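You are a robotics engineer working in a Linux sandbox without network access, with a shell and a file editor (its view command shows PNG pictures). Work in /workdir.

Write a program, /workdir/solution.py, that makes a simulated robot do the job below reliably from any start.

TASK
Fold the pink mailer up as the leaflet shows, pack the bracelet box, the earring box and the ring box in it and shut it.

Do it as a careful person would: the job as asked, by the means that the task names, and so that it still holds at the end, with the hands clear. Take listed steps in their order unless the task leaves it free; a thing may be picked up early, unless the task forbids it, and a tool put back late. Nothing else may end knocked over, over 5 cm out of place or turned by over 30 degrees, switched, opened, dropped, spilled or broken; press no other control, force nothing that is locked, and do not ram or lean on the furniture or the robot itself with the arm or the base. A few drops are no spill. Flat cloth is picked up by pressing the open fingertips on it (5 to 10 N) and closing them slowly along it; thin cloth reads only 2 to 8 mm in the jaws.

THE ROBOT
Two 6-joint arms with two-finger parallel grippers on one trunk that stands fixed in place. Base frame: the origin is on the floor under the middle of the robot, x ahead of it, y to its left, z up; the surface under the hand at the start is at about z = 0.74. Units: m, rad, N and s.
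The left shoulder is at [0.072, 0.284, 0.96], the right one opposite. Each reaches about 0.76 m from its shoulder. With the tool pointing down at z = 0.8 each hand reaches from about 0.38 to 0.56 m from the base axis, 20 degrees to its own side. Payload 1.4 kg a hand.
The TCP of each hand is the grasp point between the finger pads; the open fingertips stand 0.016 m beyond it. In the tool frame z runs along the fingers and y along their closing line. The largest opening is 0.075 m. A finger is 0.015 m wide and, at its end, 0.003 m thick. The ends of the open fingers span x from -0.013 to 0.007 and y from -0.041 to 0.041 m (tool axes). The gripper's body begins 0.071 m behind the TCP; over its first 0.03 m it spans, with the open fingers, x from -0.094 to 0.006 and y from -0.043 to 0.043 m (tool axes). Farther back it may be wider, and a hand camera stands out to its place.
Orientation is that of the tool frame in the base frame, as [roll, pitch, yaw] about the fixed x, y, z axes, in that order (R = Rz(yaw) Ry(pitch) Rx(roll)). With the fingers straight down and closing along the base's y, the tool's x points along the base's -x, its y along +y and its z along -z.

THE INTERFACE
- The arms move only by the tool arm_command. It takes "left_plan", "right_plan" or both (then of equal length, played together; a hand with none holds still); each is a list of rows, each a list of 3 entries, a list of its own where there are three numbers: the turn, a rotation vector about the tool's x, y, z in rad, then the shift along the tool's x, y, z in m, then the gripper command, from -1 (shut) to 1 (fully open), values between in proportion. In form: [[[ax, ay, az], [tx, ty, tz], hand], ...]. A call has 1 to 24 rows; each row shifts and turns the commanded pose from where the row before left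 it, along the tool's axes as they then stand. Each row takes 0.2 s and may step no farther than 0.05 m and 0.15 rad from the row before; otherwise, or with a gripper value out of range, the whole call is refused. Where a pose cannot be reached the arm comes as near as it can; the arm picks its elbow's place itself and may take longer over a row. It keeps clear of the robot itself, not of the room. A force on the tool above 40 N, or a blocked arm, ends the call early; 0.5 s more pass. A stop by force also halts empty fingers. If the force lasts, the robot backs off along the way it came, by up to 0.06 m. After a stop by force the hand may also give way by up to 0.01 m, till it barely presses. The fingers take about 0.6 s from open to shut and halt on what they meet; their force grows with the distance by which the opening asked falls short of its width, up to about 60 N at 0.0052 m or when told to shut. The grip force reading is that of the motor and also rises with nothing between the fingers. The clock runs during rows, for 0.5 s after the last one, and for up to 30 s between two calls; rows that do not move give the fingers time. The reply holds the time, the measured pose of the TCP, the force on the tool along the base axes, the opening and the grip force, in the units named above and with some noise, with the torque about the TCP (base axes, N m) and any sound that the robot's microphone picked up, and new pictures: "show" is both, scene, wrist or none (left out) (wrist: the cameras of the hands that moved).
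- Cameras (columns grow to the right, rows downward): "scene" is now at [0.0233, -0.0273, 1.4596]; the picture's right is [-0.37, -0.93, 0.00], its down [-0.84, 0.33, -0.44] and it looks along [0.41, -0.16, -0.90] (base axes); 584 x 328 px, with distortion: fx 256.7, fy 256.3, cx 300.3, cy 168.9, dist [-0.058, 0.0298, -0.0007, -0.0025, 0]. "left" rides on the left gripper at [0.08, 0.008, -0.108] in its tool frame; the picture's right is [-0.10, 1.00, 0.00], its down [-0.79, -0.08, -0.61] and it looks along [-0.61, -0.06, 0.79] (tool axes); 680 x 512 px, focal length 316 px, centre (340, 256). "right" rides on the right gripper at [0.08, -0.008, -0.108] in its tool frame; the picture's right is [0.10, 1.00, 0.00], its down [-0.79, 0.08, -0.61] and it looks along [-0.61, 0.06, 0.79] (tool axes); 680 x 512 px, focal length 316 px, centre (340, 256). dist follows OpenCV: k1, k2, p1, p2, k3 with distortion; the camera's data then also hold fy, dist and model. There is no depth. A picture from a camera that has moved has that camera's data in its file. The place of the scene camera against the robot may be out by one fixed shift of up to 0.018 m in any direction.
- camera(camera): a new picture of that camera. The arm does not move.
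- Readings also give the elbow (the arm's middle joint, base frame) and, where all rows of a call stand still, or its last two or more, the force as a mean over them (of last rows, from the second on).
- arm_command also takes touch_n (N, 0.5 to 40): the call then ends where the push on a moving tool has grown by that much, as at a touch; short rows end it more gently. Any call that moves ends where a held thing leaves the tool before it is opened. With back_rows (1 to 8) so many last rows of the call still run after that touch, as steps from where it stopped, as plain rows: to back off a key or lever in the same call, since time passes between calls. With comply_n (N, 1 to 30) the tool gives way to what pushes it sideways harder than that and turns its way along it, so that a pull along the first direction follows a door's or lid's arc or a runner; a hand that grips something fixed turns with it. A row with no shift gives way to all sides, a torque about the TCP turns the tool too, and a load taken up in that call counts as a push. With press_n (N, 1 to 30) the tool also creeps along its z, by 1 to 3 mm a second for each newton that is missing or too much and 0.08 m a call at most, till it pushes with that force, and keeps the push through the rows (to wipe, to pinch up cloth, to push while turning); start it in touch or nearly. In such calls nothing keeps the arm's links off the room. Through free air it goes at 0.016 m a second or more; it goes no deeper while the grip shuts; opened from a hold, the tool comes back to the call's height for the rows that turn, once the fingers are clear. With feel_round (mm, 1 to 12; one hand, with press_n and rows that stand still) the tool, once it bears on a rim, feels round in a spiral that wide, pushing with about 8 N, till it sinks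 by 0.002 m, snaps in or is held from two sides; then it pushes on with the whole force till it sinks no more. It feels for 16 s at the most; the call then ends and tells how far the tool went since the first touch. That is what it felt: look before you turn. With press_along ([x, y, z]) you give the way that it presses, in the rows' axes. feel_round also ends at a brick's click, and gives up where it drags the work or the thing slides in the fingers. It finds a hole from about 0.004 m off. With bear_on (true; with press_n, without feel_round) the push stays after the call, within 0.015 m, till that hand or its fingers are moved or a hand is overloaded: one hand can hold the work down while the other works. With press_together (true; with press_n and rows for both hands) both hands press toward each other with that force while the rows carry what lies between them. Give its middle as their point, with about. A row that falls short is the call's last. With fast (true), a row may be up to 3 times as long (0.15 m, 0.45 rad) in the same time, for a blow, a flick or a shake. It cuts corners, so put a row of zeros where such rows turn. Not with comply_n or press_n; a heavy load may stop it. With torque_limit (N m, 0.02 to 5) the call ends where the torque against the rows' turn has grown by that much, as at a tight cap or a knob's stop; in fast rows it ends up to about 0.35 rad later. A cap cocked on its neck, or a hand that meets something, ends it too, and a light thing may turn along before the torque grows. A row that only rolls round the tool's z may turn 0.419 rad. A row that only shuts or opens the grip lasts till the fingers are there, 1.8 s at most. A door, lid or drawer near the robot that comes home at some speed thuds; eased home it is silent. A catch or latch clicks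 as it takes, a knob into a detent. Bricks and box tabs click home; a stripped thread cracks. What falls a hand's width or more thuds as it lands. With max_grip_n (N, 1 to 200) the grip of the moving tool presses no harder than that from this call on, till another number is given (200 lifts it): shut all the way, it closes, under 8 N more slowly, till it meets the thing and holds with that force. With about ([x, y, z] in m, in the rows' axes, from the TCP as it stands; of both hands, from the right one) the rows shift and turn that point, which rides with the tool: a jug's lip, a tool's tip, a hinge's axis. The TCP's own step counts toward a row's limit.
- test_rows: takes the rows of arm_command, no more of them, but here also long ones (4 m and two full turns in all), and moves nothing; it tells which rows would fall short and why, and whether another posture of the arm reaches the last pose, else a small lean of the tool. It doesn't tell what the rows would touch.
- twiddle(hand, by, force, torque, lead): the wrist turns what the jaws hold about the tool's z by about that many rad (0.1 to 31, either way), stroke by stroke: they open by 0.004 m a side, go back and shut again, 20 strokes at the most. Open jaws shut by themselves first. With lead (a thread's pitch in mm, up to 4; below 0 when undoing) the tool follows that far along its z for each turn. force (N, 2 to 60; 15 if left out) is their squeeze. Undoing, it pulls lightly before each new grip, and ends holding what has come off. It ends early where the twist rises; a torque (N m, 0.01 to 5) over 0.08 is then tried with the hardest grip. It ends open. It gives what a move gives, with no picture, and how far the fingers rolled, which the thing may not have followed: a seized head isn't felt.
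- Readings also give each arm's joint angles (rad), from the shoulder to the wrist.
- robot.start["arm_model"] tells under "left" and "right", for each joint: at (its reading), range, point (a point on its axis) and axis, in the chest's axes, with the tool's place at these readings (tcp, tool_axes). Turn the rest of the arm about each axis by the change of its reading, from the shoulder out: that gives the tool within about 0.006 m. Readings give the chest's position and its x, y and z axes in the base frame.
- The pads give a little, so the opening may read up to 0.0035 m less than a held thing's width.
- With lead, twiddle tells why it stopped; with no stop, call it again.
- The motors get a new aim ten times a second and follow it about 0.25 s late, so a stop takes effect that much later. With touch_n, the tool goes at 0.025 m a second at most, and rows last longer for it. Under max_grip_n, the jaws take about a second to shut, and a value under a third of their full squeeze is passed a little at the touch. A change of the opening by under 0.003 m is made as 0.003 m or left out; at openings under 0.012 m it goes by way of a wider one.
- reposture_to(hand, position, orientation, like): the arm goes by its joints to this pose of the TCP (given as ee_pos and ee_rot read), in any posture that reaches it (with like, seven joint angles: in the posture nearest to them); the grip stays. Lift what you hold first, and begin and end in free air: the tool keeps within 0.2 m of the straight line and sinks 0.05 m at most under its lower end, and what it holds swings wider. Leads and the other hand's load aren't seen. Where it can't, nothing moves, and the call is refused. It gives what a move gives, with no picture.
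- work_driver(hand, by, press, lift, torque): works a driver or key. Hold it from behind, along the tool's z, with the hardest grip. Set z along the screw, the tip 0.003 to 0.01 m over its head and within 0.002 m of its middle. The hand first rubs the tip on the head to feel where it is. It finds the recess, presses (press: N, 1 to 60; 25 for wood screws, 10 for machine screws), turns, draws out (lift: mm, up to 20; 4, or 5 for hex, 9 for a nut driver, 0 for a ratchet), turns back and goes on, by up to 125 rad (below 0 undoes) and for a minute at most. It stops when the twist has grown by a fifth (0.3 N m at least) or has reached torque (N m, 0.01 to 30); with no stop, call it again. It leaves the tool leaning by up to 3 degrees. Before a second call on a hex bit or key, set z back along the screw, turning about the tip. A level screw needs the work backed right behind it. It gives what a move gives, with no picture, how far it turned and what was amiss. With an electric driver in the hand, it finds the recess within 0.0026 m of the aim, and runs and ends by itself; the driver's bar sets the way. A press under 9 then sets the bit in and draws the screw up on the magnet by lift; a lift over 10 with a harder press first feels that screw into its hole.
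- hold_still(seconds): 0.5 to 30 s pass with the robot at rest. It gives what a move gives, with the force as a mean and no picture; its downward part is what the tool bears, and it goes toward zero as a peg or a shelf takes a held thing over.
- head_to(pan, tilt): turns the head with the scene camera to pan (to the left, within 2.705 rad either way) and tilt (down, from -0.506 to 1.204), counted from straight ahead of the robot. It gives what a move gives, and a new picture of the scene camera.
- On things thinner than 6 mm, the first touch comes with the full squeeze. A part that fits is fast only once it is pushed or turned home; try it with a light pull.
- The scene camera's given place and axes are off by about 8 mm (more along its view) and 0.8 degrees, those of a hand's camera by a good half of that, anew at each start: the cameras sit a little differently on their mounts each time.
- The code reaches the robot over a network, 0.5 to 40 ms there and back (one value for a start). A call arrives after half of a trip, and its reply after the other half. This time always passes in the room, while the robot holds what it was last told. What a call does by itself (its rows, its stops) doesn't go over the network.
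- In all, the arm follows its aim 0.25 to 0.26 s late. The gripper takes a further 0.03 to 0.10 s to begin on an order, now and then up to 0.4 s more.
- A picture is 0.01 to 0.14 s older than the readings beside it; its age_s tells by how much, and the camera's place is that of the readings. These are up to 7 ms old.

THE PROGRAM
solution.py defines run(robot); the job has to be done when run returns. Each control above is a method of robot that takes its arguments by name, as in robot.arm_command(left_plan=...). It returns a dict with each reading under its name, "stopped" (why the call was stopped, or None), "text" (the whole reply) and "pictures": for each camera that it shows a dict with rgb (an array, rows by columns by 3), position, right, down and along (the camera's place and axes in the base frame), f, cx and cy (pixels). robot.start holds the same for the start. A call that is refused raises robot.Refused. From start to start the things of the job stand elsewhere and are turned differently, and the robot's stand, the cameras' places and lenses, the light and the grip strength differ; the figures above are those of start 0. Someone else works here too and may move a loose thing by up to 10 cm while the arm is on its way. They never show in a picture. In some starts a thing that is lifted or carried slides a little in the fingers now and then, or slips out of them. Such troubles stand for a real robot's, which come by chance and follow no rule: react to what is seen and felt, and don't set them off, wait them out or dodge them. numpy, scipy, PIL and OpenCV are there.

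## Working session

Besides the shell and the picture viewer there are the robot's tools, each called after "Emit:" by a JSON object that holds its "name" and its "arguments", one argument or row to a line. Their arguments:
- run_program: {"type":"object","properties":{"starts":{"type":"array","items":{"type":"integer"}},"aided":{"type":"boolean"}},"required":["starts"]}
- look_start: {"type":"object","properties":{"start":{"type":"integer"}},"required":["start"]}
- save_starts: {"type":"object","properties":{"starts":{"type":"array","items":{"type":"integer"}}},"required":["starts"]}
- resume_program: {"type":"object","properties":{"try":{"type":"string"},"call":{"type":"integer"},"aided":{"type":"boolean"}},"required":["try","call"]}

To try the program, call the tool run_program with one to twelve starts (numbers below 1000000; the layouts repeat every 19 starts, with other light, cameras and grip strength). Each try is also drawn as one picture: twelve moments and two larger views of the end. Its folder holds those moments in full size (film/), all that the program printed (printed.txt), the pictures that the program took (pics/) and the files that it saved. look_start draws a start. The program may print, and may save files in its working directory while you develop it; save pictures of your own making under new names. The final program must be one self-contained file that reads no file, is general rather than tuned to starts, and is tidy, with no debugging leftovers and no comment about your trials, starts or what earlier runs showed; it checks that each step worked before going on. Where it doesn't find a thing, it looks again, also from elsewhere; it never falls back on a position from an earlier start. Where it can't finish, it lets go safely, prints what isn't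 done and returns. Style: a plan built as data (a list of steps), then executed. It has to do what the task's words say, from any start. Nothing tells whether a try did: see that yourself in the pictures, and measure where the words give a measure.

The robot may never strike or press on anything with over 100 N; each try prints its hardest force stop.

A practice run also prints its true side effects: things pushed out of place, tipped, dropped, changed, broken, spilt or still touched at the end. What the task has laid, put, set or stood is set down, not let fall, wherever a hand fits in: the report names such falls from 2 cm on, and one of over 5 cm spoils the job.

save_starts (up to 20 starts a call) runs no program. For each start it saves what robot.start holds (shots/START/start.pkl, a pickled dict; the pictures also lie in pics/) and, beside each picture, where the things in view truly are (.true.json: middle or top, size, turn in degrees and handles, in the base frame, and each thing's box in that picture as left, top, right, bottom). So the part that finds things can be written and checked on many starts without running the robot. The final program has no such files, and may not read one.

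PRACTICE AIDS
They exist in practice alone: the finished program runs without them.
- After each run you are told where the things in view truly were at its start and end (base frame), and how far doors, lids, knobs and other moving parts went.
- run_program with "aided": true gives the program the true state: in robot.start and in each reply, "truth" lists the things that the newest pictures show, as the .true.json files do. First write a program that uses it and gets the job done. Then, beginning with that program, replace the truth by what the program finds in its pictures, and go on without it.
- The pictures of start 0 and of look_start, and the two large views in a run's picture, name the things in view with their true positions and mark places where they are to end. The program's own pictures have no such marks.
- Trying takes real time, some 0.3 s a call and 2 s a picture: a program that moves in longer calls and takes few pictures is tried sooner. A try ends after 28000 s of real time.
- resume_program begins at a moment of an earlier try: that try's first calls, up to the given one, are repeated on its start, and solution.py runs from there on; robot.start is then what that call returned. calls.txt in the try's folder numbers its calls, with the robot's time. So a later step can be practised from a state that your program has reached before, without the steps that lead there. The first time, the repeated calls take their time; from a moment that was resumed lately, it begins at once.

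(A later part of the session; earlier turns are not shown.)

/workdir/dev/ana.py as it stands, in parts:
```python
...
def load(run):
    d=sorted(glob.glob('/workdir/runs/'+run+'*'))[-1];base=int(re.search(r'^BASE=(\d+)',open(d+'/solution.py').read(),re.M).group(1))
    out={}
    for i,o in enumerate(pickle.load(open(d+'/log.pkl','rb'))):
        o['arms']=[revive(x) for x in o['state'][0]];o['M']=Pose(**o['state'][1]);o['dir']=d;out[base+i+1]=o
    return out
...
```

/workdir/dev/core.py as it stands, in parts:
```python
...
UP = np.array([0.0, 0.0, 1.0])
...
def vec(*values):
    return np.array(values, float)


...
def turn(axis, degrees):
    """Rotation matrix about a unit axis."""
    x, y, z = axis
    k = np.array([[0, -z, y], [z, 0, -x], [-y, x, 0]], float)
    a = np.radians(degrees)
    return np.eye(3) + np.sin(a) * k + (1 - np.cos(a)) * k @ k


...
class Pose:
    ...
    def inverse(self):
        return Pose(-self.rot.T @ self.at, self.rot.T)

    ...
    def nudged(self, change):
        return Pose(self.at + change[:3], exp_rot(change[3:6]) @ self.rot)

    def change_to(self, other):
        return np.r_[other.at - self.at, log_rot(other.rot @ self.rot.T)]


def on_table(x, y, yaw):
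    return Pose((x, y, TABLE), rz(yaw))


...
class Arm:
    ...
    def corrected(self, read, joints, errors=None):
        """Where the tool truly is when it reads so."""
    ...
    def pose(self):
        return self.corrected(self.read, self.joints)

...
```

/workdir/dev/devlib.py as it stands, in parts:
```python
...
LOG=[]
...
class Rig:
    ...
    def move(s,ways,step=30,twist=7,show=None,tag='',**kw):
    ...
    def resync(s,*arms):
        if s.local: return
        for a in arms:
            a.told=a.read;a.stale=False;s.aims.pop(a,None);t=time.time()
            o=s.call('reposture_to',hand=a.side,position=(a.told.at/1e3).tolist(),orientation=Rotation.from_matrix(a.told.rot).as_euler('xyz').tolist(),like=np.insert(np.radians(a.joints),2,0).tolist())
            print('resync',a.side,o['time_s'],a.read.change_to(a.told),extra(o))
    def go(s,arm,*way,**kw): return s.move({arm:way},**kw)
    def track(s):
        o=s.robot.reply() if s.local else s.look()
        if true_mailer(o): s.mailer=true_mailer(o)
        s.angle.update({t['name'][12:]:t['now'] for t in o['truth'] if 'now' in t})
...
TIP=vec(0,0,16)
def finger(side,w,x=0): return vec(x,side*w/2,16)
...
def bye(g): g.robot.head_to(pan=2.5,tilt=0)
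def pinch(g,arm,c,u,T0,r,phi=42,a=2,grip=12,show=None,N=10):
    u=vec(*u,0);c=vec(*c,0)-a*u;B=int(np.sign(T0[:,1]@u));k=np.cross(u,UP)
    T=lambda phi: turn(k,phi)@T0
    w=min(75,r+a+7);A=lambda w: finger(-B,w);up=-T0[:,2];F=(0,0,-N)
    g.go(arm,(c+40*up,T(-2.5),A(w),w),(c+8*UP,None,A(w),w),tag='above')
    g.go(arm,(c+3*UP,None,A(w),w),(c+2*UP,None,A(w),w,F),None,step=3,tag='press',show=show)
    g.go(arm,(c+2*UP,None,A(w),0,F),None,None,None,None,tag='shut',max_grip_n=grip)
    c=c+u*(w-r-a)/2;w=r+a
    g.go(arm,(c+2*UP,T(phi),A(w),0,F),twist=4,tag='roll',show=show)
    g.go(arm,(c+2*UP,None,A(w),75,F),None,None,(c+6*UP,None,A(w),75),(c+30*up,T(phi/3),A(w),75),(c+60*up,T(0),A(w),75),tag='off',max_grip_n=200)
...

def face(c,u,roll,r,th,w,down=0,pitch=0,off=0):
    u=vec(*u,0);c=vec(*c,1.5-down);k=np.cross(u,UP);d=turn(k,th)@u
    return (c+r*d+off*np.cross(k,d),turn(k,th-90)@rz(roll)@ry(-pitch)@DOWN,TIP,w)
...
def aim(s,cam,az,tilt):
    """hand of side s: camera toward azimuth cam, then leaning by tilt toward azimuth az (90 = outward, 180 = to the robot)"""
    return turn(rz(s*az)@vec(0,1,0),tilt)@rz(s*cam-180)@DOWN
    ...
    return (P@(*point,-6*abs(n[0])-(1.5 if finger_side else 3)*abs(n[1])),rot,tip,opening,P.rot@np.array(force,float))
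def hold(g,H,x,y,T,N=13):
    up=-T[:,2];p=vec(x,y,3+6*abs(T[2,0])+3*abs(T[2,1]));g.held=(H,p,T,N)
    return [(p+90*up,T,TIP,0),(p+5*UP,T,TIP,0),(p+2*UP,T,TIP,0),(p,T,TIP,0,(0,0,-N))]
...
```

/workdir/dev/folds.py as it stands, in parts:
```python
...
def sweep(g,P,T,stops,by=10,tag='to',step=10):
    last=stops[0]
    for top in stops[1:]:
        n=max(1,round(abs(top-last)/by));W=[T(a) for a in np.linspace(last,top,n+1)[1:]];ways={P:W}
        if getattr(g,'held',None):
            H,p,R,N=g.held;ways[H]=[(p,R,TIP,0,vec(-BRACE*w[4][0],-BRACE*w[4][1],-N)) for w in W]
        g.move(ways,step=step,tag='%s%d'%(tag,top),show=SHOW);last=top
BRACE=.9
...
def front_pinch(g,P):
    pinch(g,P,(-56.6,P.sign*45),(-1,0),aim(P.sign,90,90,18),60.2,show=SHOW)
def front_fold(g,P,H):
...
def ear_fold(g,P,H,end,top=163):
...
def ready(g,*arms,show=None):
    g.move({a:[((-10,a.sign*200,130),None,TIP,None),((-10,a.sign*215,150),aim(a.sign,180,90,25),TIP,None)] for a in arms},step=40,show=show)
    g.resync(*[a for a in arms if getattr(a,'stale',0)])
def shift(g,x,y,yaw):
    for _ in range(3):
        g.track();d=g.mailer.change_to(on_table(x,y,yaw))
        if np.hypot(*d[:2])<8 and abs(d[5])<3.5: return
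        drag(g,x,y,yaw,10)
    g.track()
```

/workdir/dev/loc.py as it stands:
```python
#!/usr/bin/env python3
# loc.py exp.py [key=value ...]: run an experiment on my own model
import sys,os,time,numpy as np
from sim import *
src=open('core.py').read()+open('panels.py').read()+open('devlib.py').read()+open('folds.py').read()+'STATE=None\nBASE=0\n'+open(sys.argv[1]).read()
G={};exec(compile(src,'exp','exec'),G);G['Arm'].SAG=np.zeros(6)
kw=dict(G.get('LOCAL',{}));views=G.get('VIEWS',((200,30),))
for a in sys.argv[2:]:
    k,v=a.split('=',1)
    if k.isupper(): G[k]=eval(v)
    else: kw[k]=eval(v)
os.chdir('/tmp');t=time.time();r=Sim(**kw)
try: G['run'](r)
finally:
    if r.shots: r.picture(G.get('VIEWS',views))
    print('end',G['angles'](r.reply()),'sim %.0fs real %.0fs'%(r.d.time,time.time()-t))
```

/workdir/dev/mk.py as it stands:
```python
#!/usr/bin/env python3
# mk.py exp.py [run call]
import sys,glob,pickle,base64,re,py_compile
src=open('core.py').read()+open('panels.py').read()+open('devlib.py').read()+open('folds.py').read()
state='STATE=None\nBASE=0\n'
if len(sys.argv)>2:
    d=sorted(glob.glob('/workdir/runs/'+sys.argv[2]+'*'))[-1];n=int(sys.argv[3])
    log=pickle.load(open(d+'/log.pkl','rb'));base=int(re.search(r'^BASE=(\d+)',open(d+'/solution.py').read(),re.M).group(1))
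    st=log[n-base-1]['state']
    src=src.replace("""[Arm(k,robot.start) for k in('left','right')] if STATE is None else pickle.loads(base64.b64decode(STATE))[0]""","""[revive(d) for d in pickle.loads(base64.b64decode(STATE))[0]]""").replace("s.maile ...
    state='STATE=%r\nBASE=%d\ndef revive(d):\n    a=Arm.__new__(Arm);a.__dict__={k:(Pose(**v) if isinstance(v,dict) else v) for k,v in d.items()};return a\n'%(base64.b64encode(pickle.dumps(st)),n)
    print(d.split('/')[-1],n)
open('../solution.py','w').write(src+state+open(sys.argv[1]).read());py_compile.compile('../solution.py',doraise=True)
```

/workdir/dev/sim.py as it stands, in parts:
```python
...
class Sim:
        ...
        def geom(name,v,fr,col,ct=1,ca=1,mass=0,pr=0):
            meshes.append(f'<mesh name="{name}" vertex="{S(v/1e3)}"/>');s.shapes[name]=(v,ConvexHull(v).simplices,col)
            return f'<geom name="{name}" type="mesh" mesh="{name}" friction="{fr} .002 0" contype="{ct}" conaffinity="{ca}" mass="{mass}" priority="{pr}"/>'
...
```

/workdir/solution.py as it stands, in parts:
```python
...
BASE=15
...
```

```bash
cd /workdir/dev; python - <<'E'
import re
s=open('devlib.py').read()
a=s.index('def pinch(');b=s.index('def face(')
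s=s[:a]+'''def press(g,spots,N,tag='press'):
    """spots: arm -> (point, rot, tool point, opening); lowers each till it bears N; gives the depths"""
    at=lambda d:{a:[(vec(*w[0])-d[a]*UP,*w[1:]),None,None] for a,w in spots.items()}
    q=g.quiet;g.quiet=True
    g.move(at({a:-6 for a in spots}),step=20);free={a:a.force[2] for a in spots};depth={a:N/3-1 for a in spots}
    for i in range(5):
        g.move(at(depth),step=4);F={a:a.force[2]-free[a] for a in spots}
        off=[a for a in spots if not N-2.5<F[a]<N+4]
        if not off: break
        for a in off: depth[a]+=np.clip((N-F[a])/3,-3,3)
    g.quiet=q;print(len(LOG)+BASE,tag,i,*['%s d%.1f F%.0f z%.1f'%(a.side[0],depth[a],F[a],(g.mailer.inverse()@(a.pose@spots[a][2]))[2]-spots[a][0][2]) for a in spots])
    return depth
def tip_at(g,a,tp=TIP): return g.mailer.inverse()@(a.pose@tp)
def pinch(g,arm,c,u,T0,r,phi=42,a=4,grip=12,show=None,N=13):
    u=vec(*u,0);c=vec(*c,3)-a*u;B=int(np.sign(T0[:,1]@u));k=np.cross(u,UP)
    T=lambda phi: turn(k,phi)@T0
    w=min(75,r+a+7);A=lambda w: finger(-B,w);up=-T0[:,2];c=c+6*abs(T0[2,0])*UP
    g.go(arm,(c+40*up,T(-2.5),A(w),w),tag='above')
    c=c-UP*press(g,{arm:(c,T(-2.5),A(w),w)},N)[arm]
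    if show: g.go(arm,None,show=show)
    g.go(arm,(c,None,A(w),0),None,None,None,None,tag='shut',max_grip_n=grip)
    c=c+u*(w-r-a)/2;w=r+a
    g.go(arm,(c,T(phi),A(w),0),twist=4,tag='roll',show=show)
    g.go(arm,(c,None,A(w),75),None,None,(c+10*UP,None,A(w),75),(c+35*up,T(phi/3),A(w),75),(c+60*up,T(0),A(w),75),tag='off',max_grip_n=200)
def drag(g,x,y,yaw=0,N=6):
    T=lambda a: aim(a.sign,140,110,22);M0=g.mailer;X=np.clip(385-(M0.at[0]+x)/2,-30,85);M1=on_table(x,y,yaw);D=M0.change_to(M1);n=int(np.ceil(max(np.linalg.norm(D[:3])/15,abs(D[5])/5,1)))
    p={a:vec(X,a.sign*75,5) for a in g.arms}
    g.move({a:[(p[a]+55*UP,T(a),TIP,0)] for a in g.arms})
    d=press(g,{a:(p[a],T(a),TIP,0) for a in g.arms},N);p={a:p[a]-d[a]*UP for a in p};first={a:tip_at(g,a)-p[a] for a in p}
    P=[M0.inverse()@M0.nudged(D*i/n) for i in range(1,n+1)]
    g.move({a:[(q@p[a],q.rot@T(a),TIP,0) for q in P] for a in p},tag='drag');g.mailer=M1
    lag=lambda a:(p[a]+first[a]-tip_at(g,a))*(1,1,0)
    g.move({a:[(p[a]+np.clip(lag(a),-15,15),None,TIP,0)] for a in p},step=8,tag='more')
    g.move({a:[(p[a]-lag(a),None,TIP,0),(p[a]-lag(a)+12*UP,None,TIP,0),(p[a]+(0,a.sign*25,75),None,TIP,0)] for a in p})
def push(g,x,y,yaw):
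    T=lambda a: aim(a.sign,100,125,30);M0=g.mailer;M1=on_table(x,y,yaw);D=M0.change_to(M1);p={a:vec(54.5,a.sign*68,12) for a in g.arms}
    g.move({a:[(p[a]+(-25,a.sign*30,70),T(a),TIP,0),(p[a]+(-12,0,0),None,TIP,0)] for a in p})
    P=[M0.inverse()@M0.nudged(D*i/5) for i in range(6)]
    g.move({a:[(q@p[a],q.rot@T(a),TIP,0) for q in P] for a in p},step=10,tag='push');g.mailer=M1
    g.move({a:[(p[a]+(-15,0,3),None,TIP,0),(p[a]+(-30,a.sign*35,75),None,TIP,0)] for a in p})

'''+s[b:]
a=s.index('def hold(')
s=s[:a]+'''def hold(g,H,x,y,T,N=12):
    up=-T[:,2];p=vec(x,y,3+6*abs(T[2,0])+3*abs(T[2,1]))
    g.go(H,(p+90*up,T,TIP,0),(p+15*up,T,TIP,0));d=press(g,{H:(p,T,TIP,0)},N,'hold')[H];g.held=(H,p-d*UP,T,p)
def unhold(g):
    H,_,T,p=g.held;g.held=None;g.go(H,(p+6*UP,T,TIP,0),(p-40*T[:,2],T,TIP,0))
'''
open('devlib.py','w').write(s)
s=open('folds.py').read()
s=s.replace("-BRACE*w[4][1],-N))","-BRACE*w[4][1],0))")
s=re.sub(r"g\.go\(H,\*hold\((.*)\),step=20,tag='hold'\)",r"hold(\1)",s)
s=s.replace("drag(g,x,y,yaw,10)","drag(g,x,y,yaw)")
open('folds.py','w').write(s)
E
grep -n "hold(" folds.py
cat > e16.py <<'E'
LOCAL=dict(mailer=(337,9,-10),rest={'right lid wing':18,'back wall':69,'lid':-13});VIEWS=((235,35),)
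def run(robot):
    g=Rig(robot);L,R=g.arms;g.angle={'back wall':68,'lid':-13};g.resync(L,R);g.track();g.quiet=True
    ready(g,L,R);push(g,400,0,0);ready(g,L,R);g.track();g.quiet=False
    front_pinch(g,R);ready(g,R,show='both');g.track()
    if g.angle['front wall']<8: return
    front_fold(g,R,L);unhold(g);g.quiet=True;g.angle['front wall']=68;ready(g,L,R,show='both');g.track()
    for P,H in((R,L),(L,R)):
        hold(g,H,0,H.sign*45,aim(H.sign,100,95,27))
        for end,top in(('back',148),('front',160)):
            ear_fold(g,P,H,end,top);ready(g,P,show='both');g.track()
        unhold(g);ready(g,H,show='both')
    g.track()
E
./loc.py e16.py | ./flt 200
```

```text
12:    hold(g,H,-12,s*-15,aim(-s,90,HAZ,HT))
26:    hold(g,H,28,-s*22,aim(-s,120,100,32))
62:    hold(g,H,-5,-s*35,aim(-s,100,95,27),10)
6 above r(-53,-56,44) e(0,1,1) F(-1,-1,2) w71 Rw=18 b=67 lid=-15 M373,-1,740 -0 t0 Lbody~Rbody!:7 Lp0~bw:5 Rm0~bw:6
9 press 1 r d5.2 F12 z0.2
10 r(-52,-45,5) e(1,0,5) F(-3,-5,14) w71 Rw=18 b=67 lid=-15 M373,-1,740 -0 t0 Rp0~table:12
11 shut r(-52,-44,5) e(1,1,5) F(-3,-3,13) w62 Rw=18 b=67 lid=-15 M372,-0,740 -1 t0 Rp0~fw:14 Rp0~table:24
12 roll r(-57,-44,7) e(-1,1,7) F(-5,-3,7) w48 Rw=18 b=67 f=45 lid=-15 M374,-0,740 -1 t0 Rm0~fw:11 Rp0~fw:18
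13 off r(-56,-63,56) e(0,0,0) F(3,2,-1) w75 Rw=18 b=67 f=18 lid=-15 M375,-0,740 -0 t0 Rm0~fw:20
14 r(-9,-215,151) e(1,0,1) F(1,0,1) w75 Rw=18 b=67 f=18 lid=-15 M375,-0,740 -0 t0 
15 l(25,30,19) e(-1,1,0) F(-2,1,1) Rw=18 b=67 f=18 lid=-15 M375,-0,740 -0 t0 
20 hold 3 l d8.3 F10 z0.1
21 at r(-126,-40,9) e(-1,0,0) F(-1,-1,2) Rw=18 b=67 f=18 lid=-15 M376,-2,740 -0 t0 Rbody~KEEP:10
22 to45 r(-98,-41,33) e(1,-1,1) F(-4,3,-1) l(32,18,7) e(4,-4,9) F(0,3,10) Rw=18 b=67 f=43 lid=-15 M378,-3,740 1 t0 Rm0~fw:6
23 to90 r(-53,-45,52) e(8,-5,2) F(-4,2,-3) l(33,17,7) e(5,-5,9) F(5,3,9) Rw=18 b=67 f=82 lid=-15 M385,-6,741 4 t1 Rm0~fw:6
24 to140 r(-12,-44,42) e(10,-4,6) F(-8,-3,11) l(30,16,7) e(2,-6,8) F(5,2,8) Rw=18 b=67 f=126 lid=-15 M390,-6,740 7 t0 Rm0~fw:9
25 back55 r(-91,-40,39) e(0,0,0) F(-1,-3,2) l(30,16,7) e(2,-6,9) F(-2,2,8) Rw=18 b=67 f=64 lid=-15 M391,-6,740 7 t0 Rm0~fw:9
26 out r(-106,-68,98) e(0,2,0) F(1,4,-1) Rw=18 b=67 f=64 lid=-15 M391,-6,740 7 t0 
27 l(26,42,40) e(1,-1,0) F(3,-2,-1) Rw=18 b=67 f=64 lid=-15 M391,-6,740 7 t0 
33 hold 2 l d6.9 F11 z0.0
56 hold 2 r d7.2 F10 z0.1
end Lbe=80 Lfe=85 Rbe=79 Rfe=85 Rw=18 b=67 f=64 lid=-15 M399,-7,740 7 t0 sim 136s real 37s
```

```bash
cd /workdir/dev; cat > l7.py <<'E'
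LOCAL=dict(mailer=(337,9,-10),rest={'right lid wing':18,'back wall':69,'lid':-13});VIEWS=((270,10),)
def run(robot):
    g=Rig(robot);L,R=g.arms;g.angle={'back wall':68,'lid':-13};g.resync(L,R);g.track()
    ready(g,L,R);push(g,400,0,0);ready(g,L,R);g.track()
E
./loc.py l7.py | ./flt 200
```

```text
1 l(-10,215,150) e(0,0,0) F(-5,-1,0) w75 r(-10,-215,150) e(0,0,0) F(4,1,0) w75 Rw=18 b=67 lid=-15 M337,9,740 -10 t0 
2 l(41,69,12) e(-1,1,0) F(-2,1,1) r(42,-69,12) e(-1,-1,0) F(-1,-3,2) Rw=18 b=67 lid=-15 M337,9,740 -10 t0 Lbody~Rbody!:7
3 push l(105,77,13) e(0,-1,1) F(-4,1,2) r(129,-55,13) e(0,0,1) F(-3,-2,2) Rw=18 b=64 lid=-15 M392,-1,782 -0 t47 Lbody~Rbody!:7 Lp0~bw:5 Rm0~bw:6
4 l(26,102,88) e(1,-1,1) F(2,-2,0) r(26,-102,88) e(1,1,1) F(2,2,0) Rw=18 b=67 lid=-15 M373,-1,740 -0 t0 Lbody~Rbody!:7
5 l(-10,215,150) e(0,0,0) F(-5,-1,0) r(-10,-215,150) e(0,0,0) F(-5,1,0) Rw=18 b=67 lid=-15 M373,-1,740 -0 t0 
end Rw=18 b=67 lid=-15 M373,-1,740 -0 t0 sim 14s real 3s
```

```bash
cd /workdir/dev; cat > l7.py <<'E'
LOCAL=dict(mailer=(337,9,-10),rest={'right lid wing':18,'back wall':69,'lid':-13});VIEWS=((270,10),)
def run(robot):
    g=Rig(robot);L,R=g.arms;g.angle={'back wall':68,'lid':-13};g.resync(L,R);g.track()
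    T=lambda a: aim(a.sign,100,125,30);p={a:vec(54.5,a.sign*68,12) for a in g.arms}
    g.move({a:[(p[a]+(-25,a.sign*30,70),T(a),TIP,0),(p[a]+(-12,0,0),None,TIP,0)] for a in p})
    for d in (0,5,10,15,25,40):
        g.move({a:[(p[a]+(d,0,0),None,TIP,0)] for a in p},show='both',step=5)
        D=robot.d;m=robot.m;f=np.zeros(6);import mujoco
        for j in range(D.ncon):
            mujoco.mj_contactForce(m,D,j,f)
            if f[0]>.2: print('  ',m.geom(D.contact[j].geom1).name,m.geom(D.contact[j].geom2).name,f[:3].round(2).tolist(),D.contact[j].friction[0],D.contact[j].pos*1e3,D.contact[j].frame[:3].round(2).tolist())
E
./loc.py l7.py | ./flt 200 | head -40
```

```text
1 l(41,69,12) e(-1,1,0) F(-2,1,2) r(42,-69,12) e(-1,-1,0) F(-1,-3,2) Rw=18 b=67 lid=-15 M337,9,740 -10 t0 Lbody~Rbody!:7
2 l(54,67,13) e(0,-1,1) F(-4,0,2) r(54,-68,13) e(0,0,1) F(-3,-2,2) Rw=18 b=67 lid=-15 M337,9,740 -10 t0 Lbody~Rbody!:7
 table right outer wall [0.26, 0.04, -0.01] 0.35 [377.3 -92.9 740. ] [0.0, 0.0, 1.0]
3 l(59,68,12) e(-1,0,0) F(-4,1,2) r(59,-68,13) e(-1,0,1) F(-3,-2,3) Rw=18 b=66 lid=-15 M339,9,740 -10 t0 Lbody~Rbody!:7 Rm0~bw:0
 table base [0.34, -0.02, 0.11] 0.35 [378.3 -92.9 740. ] [0.0, -0.0, 1.0]
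 table base [0.33, -0.03, 0.08] 0.35 [410.7 90.8 740. ] [0.0, -0.0, 1.0]
 table left outer wall [0.23, 0.01, 0.04] 0.35 [411.5 90.7 740. ] [0.0, 0.0, 1.0]
 table right outer wall [0.38, 0.06, 0.04] 0.35 [379.1 -93.1 740. ] [0.0, 0.0, 1.0]
 Lp0 back wall [0.26, -0.05, -0.17] 1.0 [409.6 70.8 750.4] [0.9, -0.16, -0.41]
 Rm0 back wall [0.36, 0.11, -0.25] 1.0 [384.1 -74.1 750.6] [0.9, -0.16, -0.41]
4 l(64,67,13) e(-1,-1,1) F(-4,1,3) r(64,-67,13) e(-1,1,1) F(-4,-2,3) Rw=18 b=64 lid=-15 M343,8,740 -10 t0 Lbody~Rbody!:7 Lp0~bw:4 Rm0~bw:5
 table base [0.89, 0.05, 0.31] 0.35 [382.6 -93.6 740. ] [0.0, 0.0, 1.0]
 table base [0.95, 0.05, 0.33] 0.35 [415.4 90.1 740. ] [0.0, 0.0, 1.0]
 table left outer wall [0.58, -0.01, 0.2] 0.35 [416.1 90. 740. ] [0.0, 0.0, 1.0]
 table right outer wall [0.63, 0.09, 0.2] 0.35 [383.4 -93.7 740. ] [0.0, 0.0, 1.0]
 Lp0 back wall [0.99, -0.17, -0.76] 1.0 [414.8 69.8 750.9] [0.88, -0.16, -0.44]
 Rm0 back wall [0.99, 0.3, -0.81] 1.0 [389. -74.6 751. ] [0.88, -0.16, -0.44]
5 l(69,67,13) e(0,-1,1) F(-5,1,3) r(69,-67,13) e(-1,1,1) F(-4,-2,4) Rw=18 b=62 lid=-15 M348,8,740 -10 t0 Lbody~Rbody!:7 Lp0~bw:2 Rm0~bw:6
 table base [1.41, 0.09, 0.49] 0.35 [420. 89.4 740. ] [0.0, 0.0, 1.0]
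 table base [1.45, 0.09, 0.5] 0.35 [387.1 -94.2 740. ] [0.0, 0.0, 1.0]
 table left outer wall [0.92, -0.01, 0.32] 0.35 [420.8 89.3 740. ] [0.0, 0.0, 1.0]
 table right outer wall [0.71, 0.07, 0.24] 0.35 [387.9 -94.4 740. ] [0.0, 0.0, 1.0]
 Lp0 back wall [1.65, -0.26, -1.32] 1.0 [419.9 68.8 751.3] [0.87, -0.16, -0.47]
 Rm0 back wall [1.51, 0.5, -1.11] 1.0 [394.1 -75.1 751.3] [0.87, -0.16, -0.47]
6 l(79,67,13) e(-1,-1,1) F(-4,1,3) r(79,-67,13) e(-1,1,1) F(-4,-2,3) Rw=18 b=61 lid=-15 M356,6,755 -10 t15 Lbody~Rbody!:7 Lp0~bw:2 Rm0~bw:3
 table left outer wall [1.58, 0.32, 0.45] 0.35 [426.8 88.1 740. ] [0.0, 0.0, 1.0]
 table right outer wall [1.71, -0.03, 0.52] 0.35 [394.1 -95.6 740. ] [0.0, 0.0, 1.0]
 Lp0 back wall [1.04, -0.21, -0.46] 1.0 [429.4 66.9 750.9] [0.72, -0.13, -0.68]
 Rm0 back wall [1.35, 0.22, -0.56] 1.0 [404. -76.8 751.1] [0.72, -0.13, -0.68]
7 l(94,67,13) e(-1,-1,1) F(-4,0,2) r(94,-67,13) e(-1,1,1) F(-4,-2,2) Rw=18 b=63 lid=-15 M371,3,771 -10 t32 Lbody~Rbody!:7 Lp0~bw:2 Rm0~bw:2
 table left outer wall [0.72, -0.19, 0.17] 0.35 [435.4 86.4 740. ] [0.0, 0.0, 1.0]
 table right outer wall [0.9, 0.26, 0.14] 0.35 [402.6 -97.3 740. ] [0.0, 0.0, 1.0]
 Lp0 back wall [0.36, -0.08, -0.02] 1.0 [444. 64.3 750.5] [0.49, -0.09, -0.86]
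 Rm0 back wall [0.64, 0.07, -0.05] 1.0 [418.6 -79.7 750.7] [0.49, -0.09, -0.86]
end Rw=18 b=63 lid=-15 M371,3,771 -10 t32 sim 9s real 3s
```

```bash
cd /workdir/dev; python - <<'E'
s=open('devlib.py').read()
s=s.replace("T=lambda a: aim(a.sign,140,110,22);M0=g.mailer;X=np.clip(385-(M0.at[0]+x)/2,-30,85);","up=g.angle.get('back wall',0)>20;T=lambda a: aim(a.sign,100,100,28) if up else aim(a.sign,140,110,22);M0=g.mailer;X=-5 if up else np.clip(385-(M0.at[0]+x)/2,-30,85);")
s=s.replace("p={a:vec(X,a.sign*75,5) for a in g.arms}","p={a:vec(X,a.sign*78,5) for a in g.arms}")
a=s.index('def push(');b=s.index('def face(');s=s[:a]+s[b:]
open('devlib.py','w').write(s)
s=open('e16.py').read().replace('push(g,400,0,0)','shift(g,400,0,0)');open('e16.py','w').write(s)
E
./loc.py e16.py | ./flt 200; ./mk.py e16.py 028 41
```

```text
5 press 1 l d2.5 F5 z0.8 r d2.4 F7 z0.8
12 press 1 l d2.6 F4 z0.8 r d2.6 F5 z0.8
17 above r(-52,-56,44) e(0,1,1) F(0,0,2) w71 Rw=18 b=67 lid=-15 M400,0,740 -1 t0 
20 press 1 r d5.5 F11 z0.2
21 r(-52,-45,5) e(1,0,6) F(-3,-5,13) w71 Rw=18 b=67 lid=-15 M400,0,740 -1 t0 Rp0~table:11
22 shut r(-52,-44,5) e(1,1,6) F(-3,-3,12) w62 Rw=18 b=67 lid=-15 M399,0,740 -1 t0 Rp0~fw:14 Rp0~table:17
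23 roll r(-57,-44,7) e(-1,1,8) F(-6,-3,7) w47 Rw=18 b=67 f=45 lid=-15 M400,1,740 -1 t0 Rm0~fw:11 Rp0~fw:15
24 off r(-56,-63,56) e(0,0,0) F(3,2,-1) w75 Rw=18 b=67 f=18 lid=-15 M401,0,740 -1 t0 Rm0~fw:8
25 r(-10,-215,150) e(0,0,0) F(2,0,1) w75 Rw=18 b=67 f=18 lid=-15 M401,0,740 -1 t0 
26 l(25,30,19) e(-2,0,0) F(-2,1,1) Rw=18 b=67 f=18 lid=-15 M401,0,740 -1 t0 
31 hold 3 l d8.9 F10 z0.1
32 at r(-127,-40,9) e(-1,0,0) F(-1,-1,1) Rw=18 b=67 f=18 lid=-15 M403,-1,740 -1 t0 
33 to45 r(-98,-41,33) e(1,-1,1) F(-4,2,-1) l(32,19,7) e(4,-3,9) F(0,3,9) Rw=18 b=67 f=43 lid=-15 M405,-2,740 0 t0 Rm0~fw:5
34 to90 r(-53,-44,52) e(9,-4,3) F(-4,2,-2) l(33,17,7) e(5,-5,10) F(4,2,8) Rw=18 b=67 f=83 lid=-15 M412,-5,741 3 t1 Rm0~fw:6
35 to140 r(-12,-44,42) e(11,-4,7) F(-8,-3,11) l(30,16,7) e(2,-6,9) F(5,2,8) Rw=18 b=67 f=125 lid=-15 M418,-5,740 7 t0 Rm0~fw:9
36 back55 r(-91,-40,39) e(0,0,0) F(-1,-3,2) l(31,16,7) e(3,-6,9) F(-2,2,8) Rw=18 b=67 f=63 lid=-15 M418,-5,740 7 t0 Rm0~fw:9
37 out r(-105,-68,99) e(0,2,0) F(1,4,-1) Rw=18 b=67 f=63 lid=-15 M418,-5,740 7 t0 
38 l(26,42,40) e(1,0,0) F(3,-2,-1) Rw=18 b=67 f=63 lid=-15 M418,-5,740 7 t0 
44 hold 2 l d7.3 F10 z0.1
68 hold 3 r d8.5 F10 z0.1
end Lbe=79 Lfe=84 Rbe=78 Rfe=85 Rw=18 b=67 f=63 lid=-15 M428,-5,740 6 t0 sim 147s real 39s
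028_start13 41
```

```bash
cd /workdir/dev; sed -i 's/hold(g,H,28,-s\*22,aim(-s,120,100,32))/hold(g,H,28,-s*22,aim(-s,120,100,32),16)/' folds.py; ./mk.py e16.py 028 41
```

```text
028_start13 41
```

Emit:
{"name": "resume_program", "arguments": {
  "try": "028_start13",
  "call": 41,
  "aided": true
}}

```text
start 13: the program ran to its end; ended at 164 s after 40 calls; force stops 0; side effects: none; picture: runs/033_start13/film.png
truly, at the start (base frame, m): pink mailer middle [0.421, 0.005, 0.741], turned -97.0 degrees; bracelet box middle [0.419, -0.299, 0.749], turned 132.0 degrees; pink mailer inside top [0.425, 0.005, 0.743], turned -97.0 degrees; earring box middle [0.318, -0.262, 0.749], turned -94.0 degrees; ring box middle [0.395, 0.36, 0.75], turned -80.0 degrees; pink mailer left front ear middle [0.35, 0.129, 0.741], turned to -0.0 degrees (shut 90.0, open 0.0); pink mailer right wall top middle [0.403, -0.152, 0.741], turned to 0.0 degrees (shut 90.0, open 0.0); pink mailer right inner wall middle [0.399, -0.185, 0.741], turned to 0.0 degrees (shut 90.0, open 0.0); pink mailer right outer wall middle [0.407, -0.118, 0.741], turned to -0.0 degrees (shut 90.0, open 0.0); pink mailer right front ear middle [0.323, -0.099, 0.741], turned to -0.0 degrees (shut 90.0, open 0.0); pink mailer front wall middle [0.335, 0.015, 0.741], turned to 0.0 degrees (shut 90.0, open 0.0); pink mailer left outer wall middle [0.436, 0.128, 0.741], turned to -0.0 degrees (shut 90.0, open 0.0); pink mailer left wall top middle [0.44, 0.162, 0.741], turned to 0.0 degrees (shut 90.0, open 0.0); pink mailer right back ear middle [0.493, -0.119, 0.741], turned to 0.0 degrees (shut 90.0, open 0.0); pink mailer left inner wall middle [0.444, 0.195, 0.741], turned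 to 0.0 degrees (shut 90.0, open 0.0); pink mailer left back ear middle [0.52, 0.109, 0.741], turned to 0.0 degrees (shut 90.0, open 0.0)
truly, at the end (base frame, m): pink mailer middle [0.389, -0.003, 0.741], turned -98.0 degrees; bracelet box middle [0.419, -0.299, 0.749], turned 132.0 degrees; pink mailer inside top [0.393, -0.003, 0.743], turned -98.0 degrees; earring box middle [0.318, -0.262, 0.749], turned -94.0 degrees; ring box middle [0.395, 0.36, 0.75], turned -80.0 degrees; pink mailer right inner wall middle [0.361, -0.192, 0.742], turned to -0.0 degrees (shut 90.0, open 0.0); pink mailer left inner wall middle [0.416, 0.186, 0.742], turned to -0.0 degrees (shut 90.0, open 0.0); pink mailer right wall top middle [0.366, -0.159, 0.742], turned to -0.0 degrees (shut 90.0, open 0.0); pink mailer left wall top middle [0.412, 0.153, 0.742], turned to -0.0 degrees (shut 90.0, open 0.0); pink mailer right outer wall middle [0.371, -0.125, 0.742], turned to 0.1 degrees (shut 90.0, open 0.0); pink mailer left outer wall middle [0.407, 0.12, 0.742], turned to 0.2 degrees (shut 90.0, open 0.0); pink mailer right back ear middle [0.446, -0.127, 0.765], turned to -1.2 degrees (shut 90.0, open 0.0); pink mailer right lid wing middle [0.503, -0.124, 0.832], turned to 19.0 degrees (shut 90.0, open 0.0); pink mailer left back ear middle [0.479, 0.1, 0.765], turned to -1.3 degrees (shut 90.0, open 0.0); pink mailer left lid wing middle [0.538, 0.081, 0.827], turned to 0.1 degrees (shut 90.0, open 0.0); pink mailer left front ear middle [0.321, 0.123, 0.742], turned to 0.2 degrees (shut 90.0, open 0.0)
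truly, parts that move: pink mailer left front ear turns from 90 (shut) to 0 (open) degrees: -0 at the start, -0 to 0.2 on the way, 0.2 at the end; pink mailer right wall top turns from 90 (shut) to 0 (open) degrees: 0 at the start, 0 to 0 on the way, -0 at the end; pink mailer right inner wall turns from 90 (shut) to 0 (open) degrees: 0 at the start, 0 to 0 on the way, -0 at the end; pink mailer right outer wall turns from 90 (shut) to 0 (open) degrees: -0 at the start, -0 to 0.1 on the way, 0.1 at the end; pink mailer right front ear turns from 90 (shut) to 0 (open) degrees: -0 at the start, -0 to -0 on the way, 0 at the end; pink mailer front wall turns from 90 (shut) to 0 (open) degrees: 0 at the start, 0 to 1 on the way, 0.1 at the end; pink mailer left outer wall turns from 90 (shut) to 0 (open) degrees: -0 at the start, -0 to 0.2 on the way, 0.2 at the end; pink mailer left wall top turns from 90 (shut) to 0 (open) degrees: 0 at the start, 0 to 0 on the way, -0 at the end
resync left 103.8 [-0.6  0.6 -0.3  0.1 -0.   0.2] 
resync right 104.5 [-0.2 -0.2  0.1  0.   0.   0. ] 
44 look Rw=19 M337,9,741 -10 t0
46 look Rw=19 M337,9,741 -10 t0
50 press 1 l d1.9 F4 z-0.1 r d1.0 F4 z0.6
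54 look Rw=19 b=54 M386,-4,741 -8 t0
58 press 1 l d3.2 F6 z-1.0 r d3.1 F6 z-0.4
62 look Rw=19 b=54 M388,-3,741 -8 t0
66 press 1 l d3.0 F5 z-0.9 r d2.8 F7 z-0.6
70 look Rw=19 M389,-2,741 -7 t0
72 look Rw=19 M389,-2,741 -7 t0
73 above r(-54,-58,42) e(-1,-1,-1) F(-2,-2,2) w71   
75 press 0 r d3.3 F12 z-0.8
76  r(-53,-45,4) e(0,0,3) F(-3,-4,13) w71 b=54 M389,-2,741 -7 t0  
77 shut r(-54,-45,4) e(-1,0,3) F(-2,1,11) w55   
78 roll r(-55,-45,1) e(1,0,-1) F(-6,-2,2) w26 b=54 M389,-3,741 -8 t0  
79 off r(-56,-64,57) e(0,0,-1) F(3,4,-1) w74   
80  r(-10,-216,148) e(0,-1,-2) F(-2,0,-1) w74 Rw=19 M389,-3,741 -8 t0  
81 look Rw=19 M389,-3,741 -8 t0
```

```bash
cd /workdir/dev; ls ../runs/033*/pics | grep png | tr '\n' ' '; cat ana.py; cat mont.py; cat ../runs/033*/calls.txt | sed -n 44,82p | cut -c1-120
```

```text
063_scene.png 066_scene.png 068_scene.png 077_scene.png 086_scene.png 095_scene.png 097_scene.png 101_right.png 101_scene.png 103_right.png 103_scene.png 105_right.png 105_scene.png 106_scene.png import pickle,glob,re,numpy as np,core
from core import *
exec(open('/workdir/dev/panels.py').read())
np.set_printoptions(precision=1,suppress=True,linewidth=200)
def revive(d):
    a=Arm.__new__(Arm);a.__dict__={k:(Pose(**v) if isinstance(v,dict) else v) for k,v in d.items()};return a
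def load(run):
    d=sorted(glob.glob('/workdir/runs/'+run+'*'))[-1];base=int(re.search(r'^BASE=(\d+)',open(d+'/solution.py').read(),re.M).group(1))
    out={}
    for i,o in enumerate(pickle.load(open(d+'/log.pkl','rb'))):
        o['arms']=[revive(x) for x in o['state'][0]];o['M']=Pose(**o['state'][1]);o['dir']=d;out[base+i+1]=o
    return out
def ik(a,T,q):
    q=q.copy()
    for _ in range(8):
        b,P,A=a.chain(q);q=q+np.linalg.solve(np.r_[np.radians(np.cross(A,b.at-P)).T,A.T],b.change_to(T))
    return q
import sys,glob
from PIL import Image, ImageDraw
# usage: mont.py run cols scale name1 name2 ...   (wrist pictures are turned 180 deg)
run=sorted(glob.glob('/workdir/runs/'+sys.argv[1]+'*'))[-1]; cols=int(sys.argv[2]); sc=float(sys.argv[3])
fs=[]
for n in sys.argv[4:]: fs+=sorted(glob.glob(run+'/pics/'+n+'*.png'))
ims=[]
for f in fs:
    im=Image.open(f).convert('RGB')
    if 'scene' not in f: im=im.rotate(180)
    im=im.resize((int(im.width*sc),int(im.height*sc)),Image.LANCZOS)
    ImageDraw.Draw(im).text((3,3),f.split('/')[-1][:-4],fill=(255,255,0)); ims.append(im)
W=max(i.width for i in ims);H=max(i.height for i in ims)
out=Image.new('RGB',(W*min(cols,len(ims)),H*((len(ims)+cols-1)//cols)))
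for k,i in enumerate(ims): out.paste(i,((k%cols)*W,(k//cols)*H))
out.save('/tmp/a.png'); print(out.size)
44 104.6 s camera
45 107.2 s arm_command
46 107.2 s camera
47 110.2 s arm_command
48 111.7 s arm_command
49 113.1 s arm_command
50 114.2 s arm_command
51 115.8 s arm_command
52 116.7 s arm_command
53 118.2 s arm_command
54 118.3 s camera
55 119.2 s arm_command
56 120.8 s arm_command
57 122.1 s arm_command
58 123.2 s arm_command
59 124.2 s arm_command
60 125.1 s arm_command
61 126.9 s arm_command
62 126.9 s camera
63 127.9 s arm_command
64 129.4 s arm_command
65 130.7 s arm_command
66 131.9 s arm_command
67 132.8 s arm_command
68 133.8 s arm_command
69 135.5 s arm_command
70 135.6 s camera
71 139.5 s arm_command
72 139.5 s camera
73 142.9 s arm_command
74 144.2 s arm_command
75 145.8 s arm_command
76 146.5 s arm_command
77 153.3 s arm_command
78 156.4 s arm_command
79 159.8 s arm_command
80 164.0 s arm_command
81 164.0 s camera
```

View /workdir/runs/033_start13/film.png

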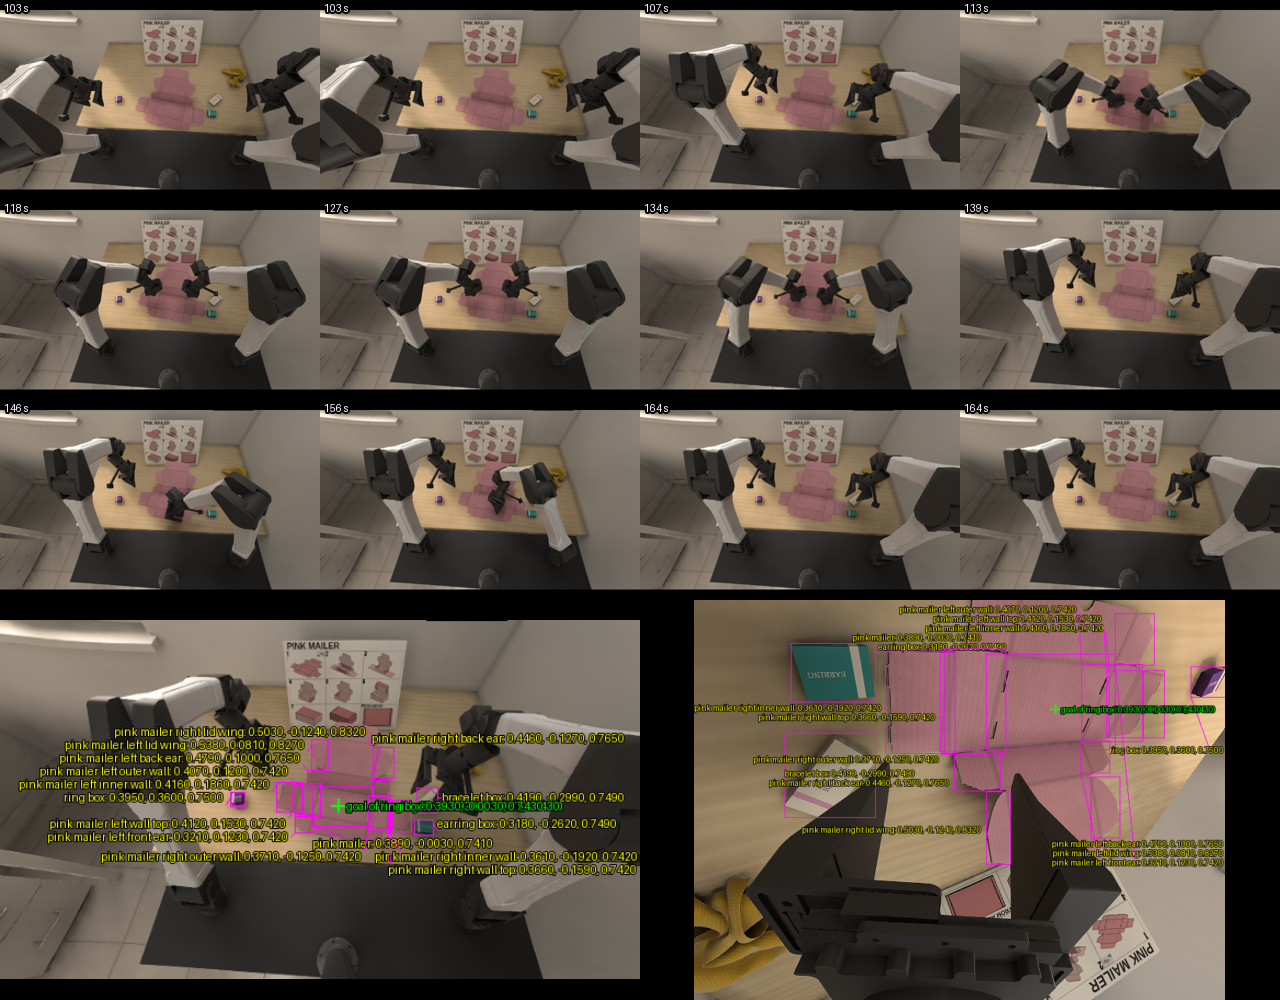

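```bash
cd /workdir/dev; cat > tr.py <<'E'
# tr.py run first last [ref call]: tips (read / told) in the mailer frame of call ref
import sys;from ana import *
C=load(sys.argv[1]);a,b=int(sys.argv[2]),int(sys.argv[3]);M=C[int(sys.argv[4]) if len(sys.argv)>4 else a]['M'];I=lambda v:','.join('%.0f'%x for x in v)
for n in range(a,b+1):
    o=C[n];s=str(n)
    for r in o['arms']:
        t=M.inverse()@(r.corrected(r.told,r.joints)@vec(0,0,16));p=M.inverse()@(r.pose@vec(0,0,16))
        s+='  %s told(%s) at(%s) F(%s) w%.1f'%(r.side[0],I(t),I(p),I(M.rot.T@r.force),r.width)
    print(s)
E
python tr.py 033 47 69 47; python tr.py 033 73 79; python mont.py 033 2 1 101_right 103_right
```

```text
47  l told(-5,78,60) at(-6,78,61) F(-1,1,2) w0.0  r told(-5,-78,60) at(-7,-78,61) F(-2,-3,1) w0.0
48  l told(-5,78,11) at(-5,78,12) F(-1,-0,3) w0.0  r told(-5,-78,11) at(-5,-77,12) F(0,1,2) w0.0
49  l told(-5,78,4) at(-6,78,5) F(-1,1,6) w0.0  r told(-5,-78,4) at(-5,-78,6) F(-2,-0,7) w0.0
50  l told(-5,78,3) at(-6,77,5) F(0,0,7) w0.0  r told(-5,-78,4) at(-5,-78,6) F(-1,-1,6) w0.0
51  l told(45,78,4) at(32,76,4) F(-7,1,8) w0.0  r told(72,-76,4) at(71,-74,6) F(-4,-3,2) w0.0
52  l told(58,79,3) at(50,76,4) F(-8,1,6) w0.0  r told(73,-77,4) at(72,-76,5) F(-4,-2,3) w0.0
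53  l told(41,103,78) at(41,104,77) F(5,-1,-3) w0.0  r told(76,-100,79) at(76,-100,77) F(-0,1,-4) w0.0
54  l told(41,103,78) at(41,104,77) F(5,-1,-3) w0.0  r told(76,-100,79) at(76,-100,77) F(-0,1,-4) w0.0
55  l told(43,74,60) at(43,75,61) F(-4,1,1) w0.0  r told(48,-82,60) at(47,-83,60) F(4,2,-2) w0.0
56  l told(43,74,11) at(43,75,12) F(0,-0,2) w0.0  r told(48,-82,11) at(48,-81,12) F(-0,0,3) w0.0
57  l told(43,74,4) at(43,75,6) F(0,1,2) w0.0  r told(48,-82,4) at(47,-82,5) F(-3,-2,2) w0.0
58  l told(43,74,2) at(43,75,4) F(-4,1,8) w0.0  r told(48,-82,2) at(47,-82,5) F(-4,-3,8) w0.0
59  l told(45,78,2) at(44,75,4) F(3,-1,7) w0.0  r told(72,-75,3) at(49,-83,4) F(-9,-6,14) w0.0
60  l told(47,82,2) at(46,78,4) F(-3,0,7) w0.0  r told(87,-69,3) at(53,-81,3) F(-10,-6,14) w0.0
61  l told(41,103,77) at(40,104,75) F(0,-1,-4) w0.0  r told(76,-100,77) at(77,-101,75) F(2,2,-2) w0.0
62  l told(41,103,77) at(40,104,75) F(0,-1,-4) w0.0  r told(76,-100,77) at(77,-101,75) F(2,2,-2) w0.0
63  l told(44,75,60) at(44,76,61) F(-5,1,0) w0.0  r told(50,-81,60) at(51,-81,60) F(2,0,-2) w0.0
64  l told(44,75,11) at(44,77,11) F(-1,1,3) w0.0  r told(50,-81,11) at(51,-81,12) F(0,-0,2) w0.0
65  l told(44,75,4) at(45,76,5) F(-2,1,3) w0.0  r told(50,-81,4) at(50,-81,5) F(-1,-0,2) w0.0
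66  l told(44,75,2) at(44,76,4) F(-0,1,8) w0.0  r told(50,-81,2) at(50,-81,4) F(-4,-4,9) w0.0
67  l told(45,78,2) at(45,76,4) F(2,1,6) w0.0  r told(72,-75,3) at(53,-82,4) F(-8,-6,12) w0.0
68  l told(45,81,2) at(46,78,4) F(-1,-0,7) w0.0  r told(87,-70,3) at(55,-82,3) F(-10,-6,15) w0.0
69  l told(41,103,77) at(40,103,75) F(1,-1,-3) w0.0  r told(76,-100,77) at(76,-102,76) F(0,1,-3) w0.0
73  l told(-10,215,150) at(-9,216,150) F(-4,-1,-2) w0.0  r told(-88,-57,41) at(-89,-58,41) F(-2,-2,2) w71.1
74  l told(-10,215,150) at(-9,216,150) F(-3,-2,0) w0.0  r told(-88,-45,9) at(-88,-45,8) F(-0,-3,1) w71.1
75  l told(-10,215,150) at(-9,216,150) F(-4,-1,-1) w0.0  r told(-88,-45,-0) at(-88,-45,3) F(-2,-4,13) w71.1
76  l told(-10,215,150) at(-9,216,150) F(-3,-1,-1) w0.0  r told(-88,-45,0) at(-88,-45,3) F(-3,-4,13) w71.1
77  l told(-10,215,150) at(-9,216,150) F(-2,-1,0) w0.0  r told(-88,-45,-0) at(-90,-45,3) F(-2,1,11) w54.9
78  l told(-10,215,150) at(-9,216,150) F(-2,-1,0) w0.0  r told(-80,-45,23) at(-79,-45,22) F(-6,-2,2) w25.8
79  l told(-10,215,150) at(-9,216,150) F(-2,-0,0) w0.0  r told(-88,-64,59) at(-88,-64,57) F(3,4,-1) w74.4
(1360, 512)
```

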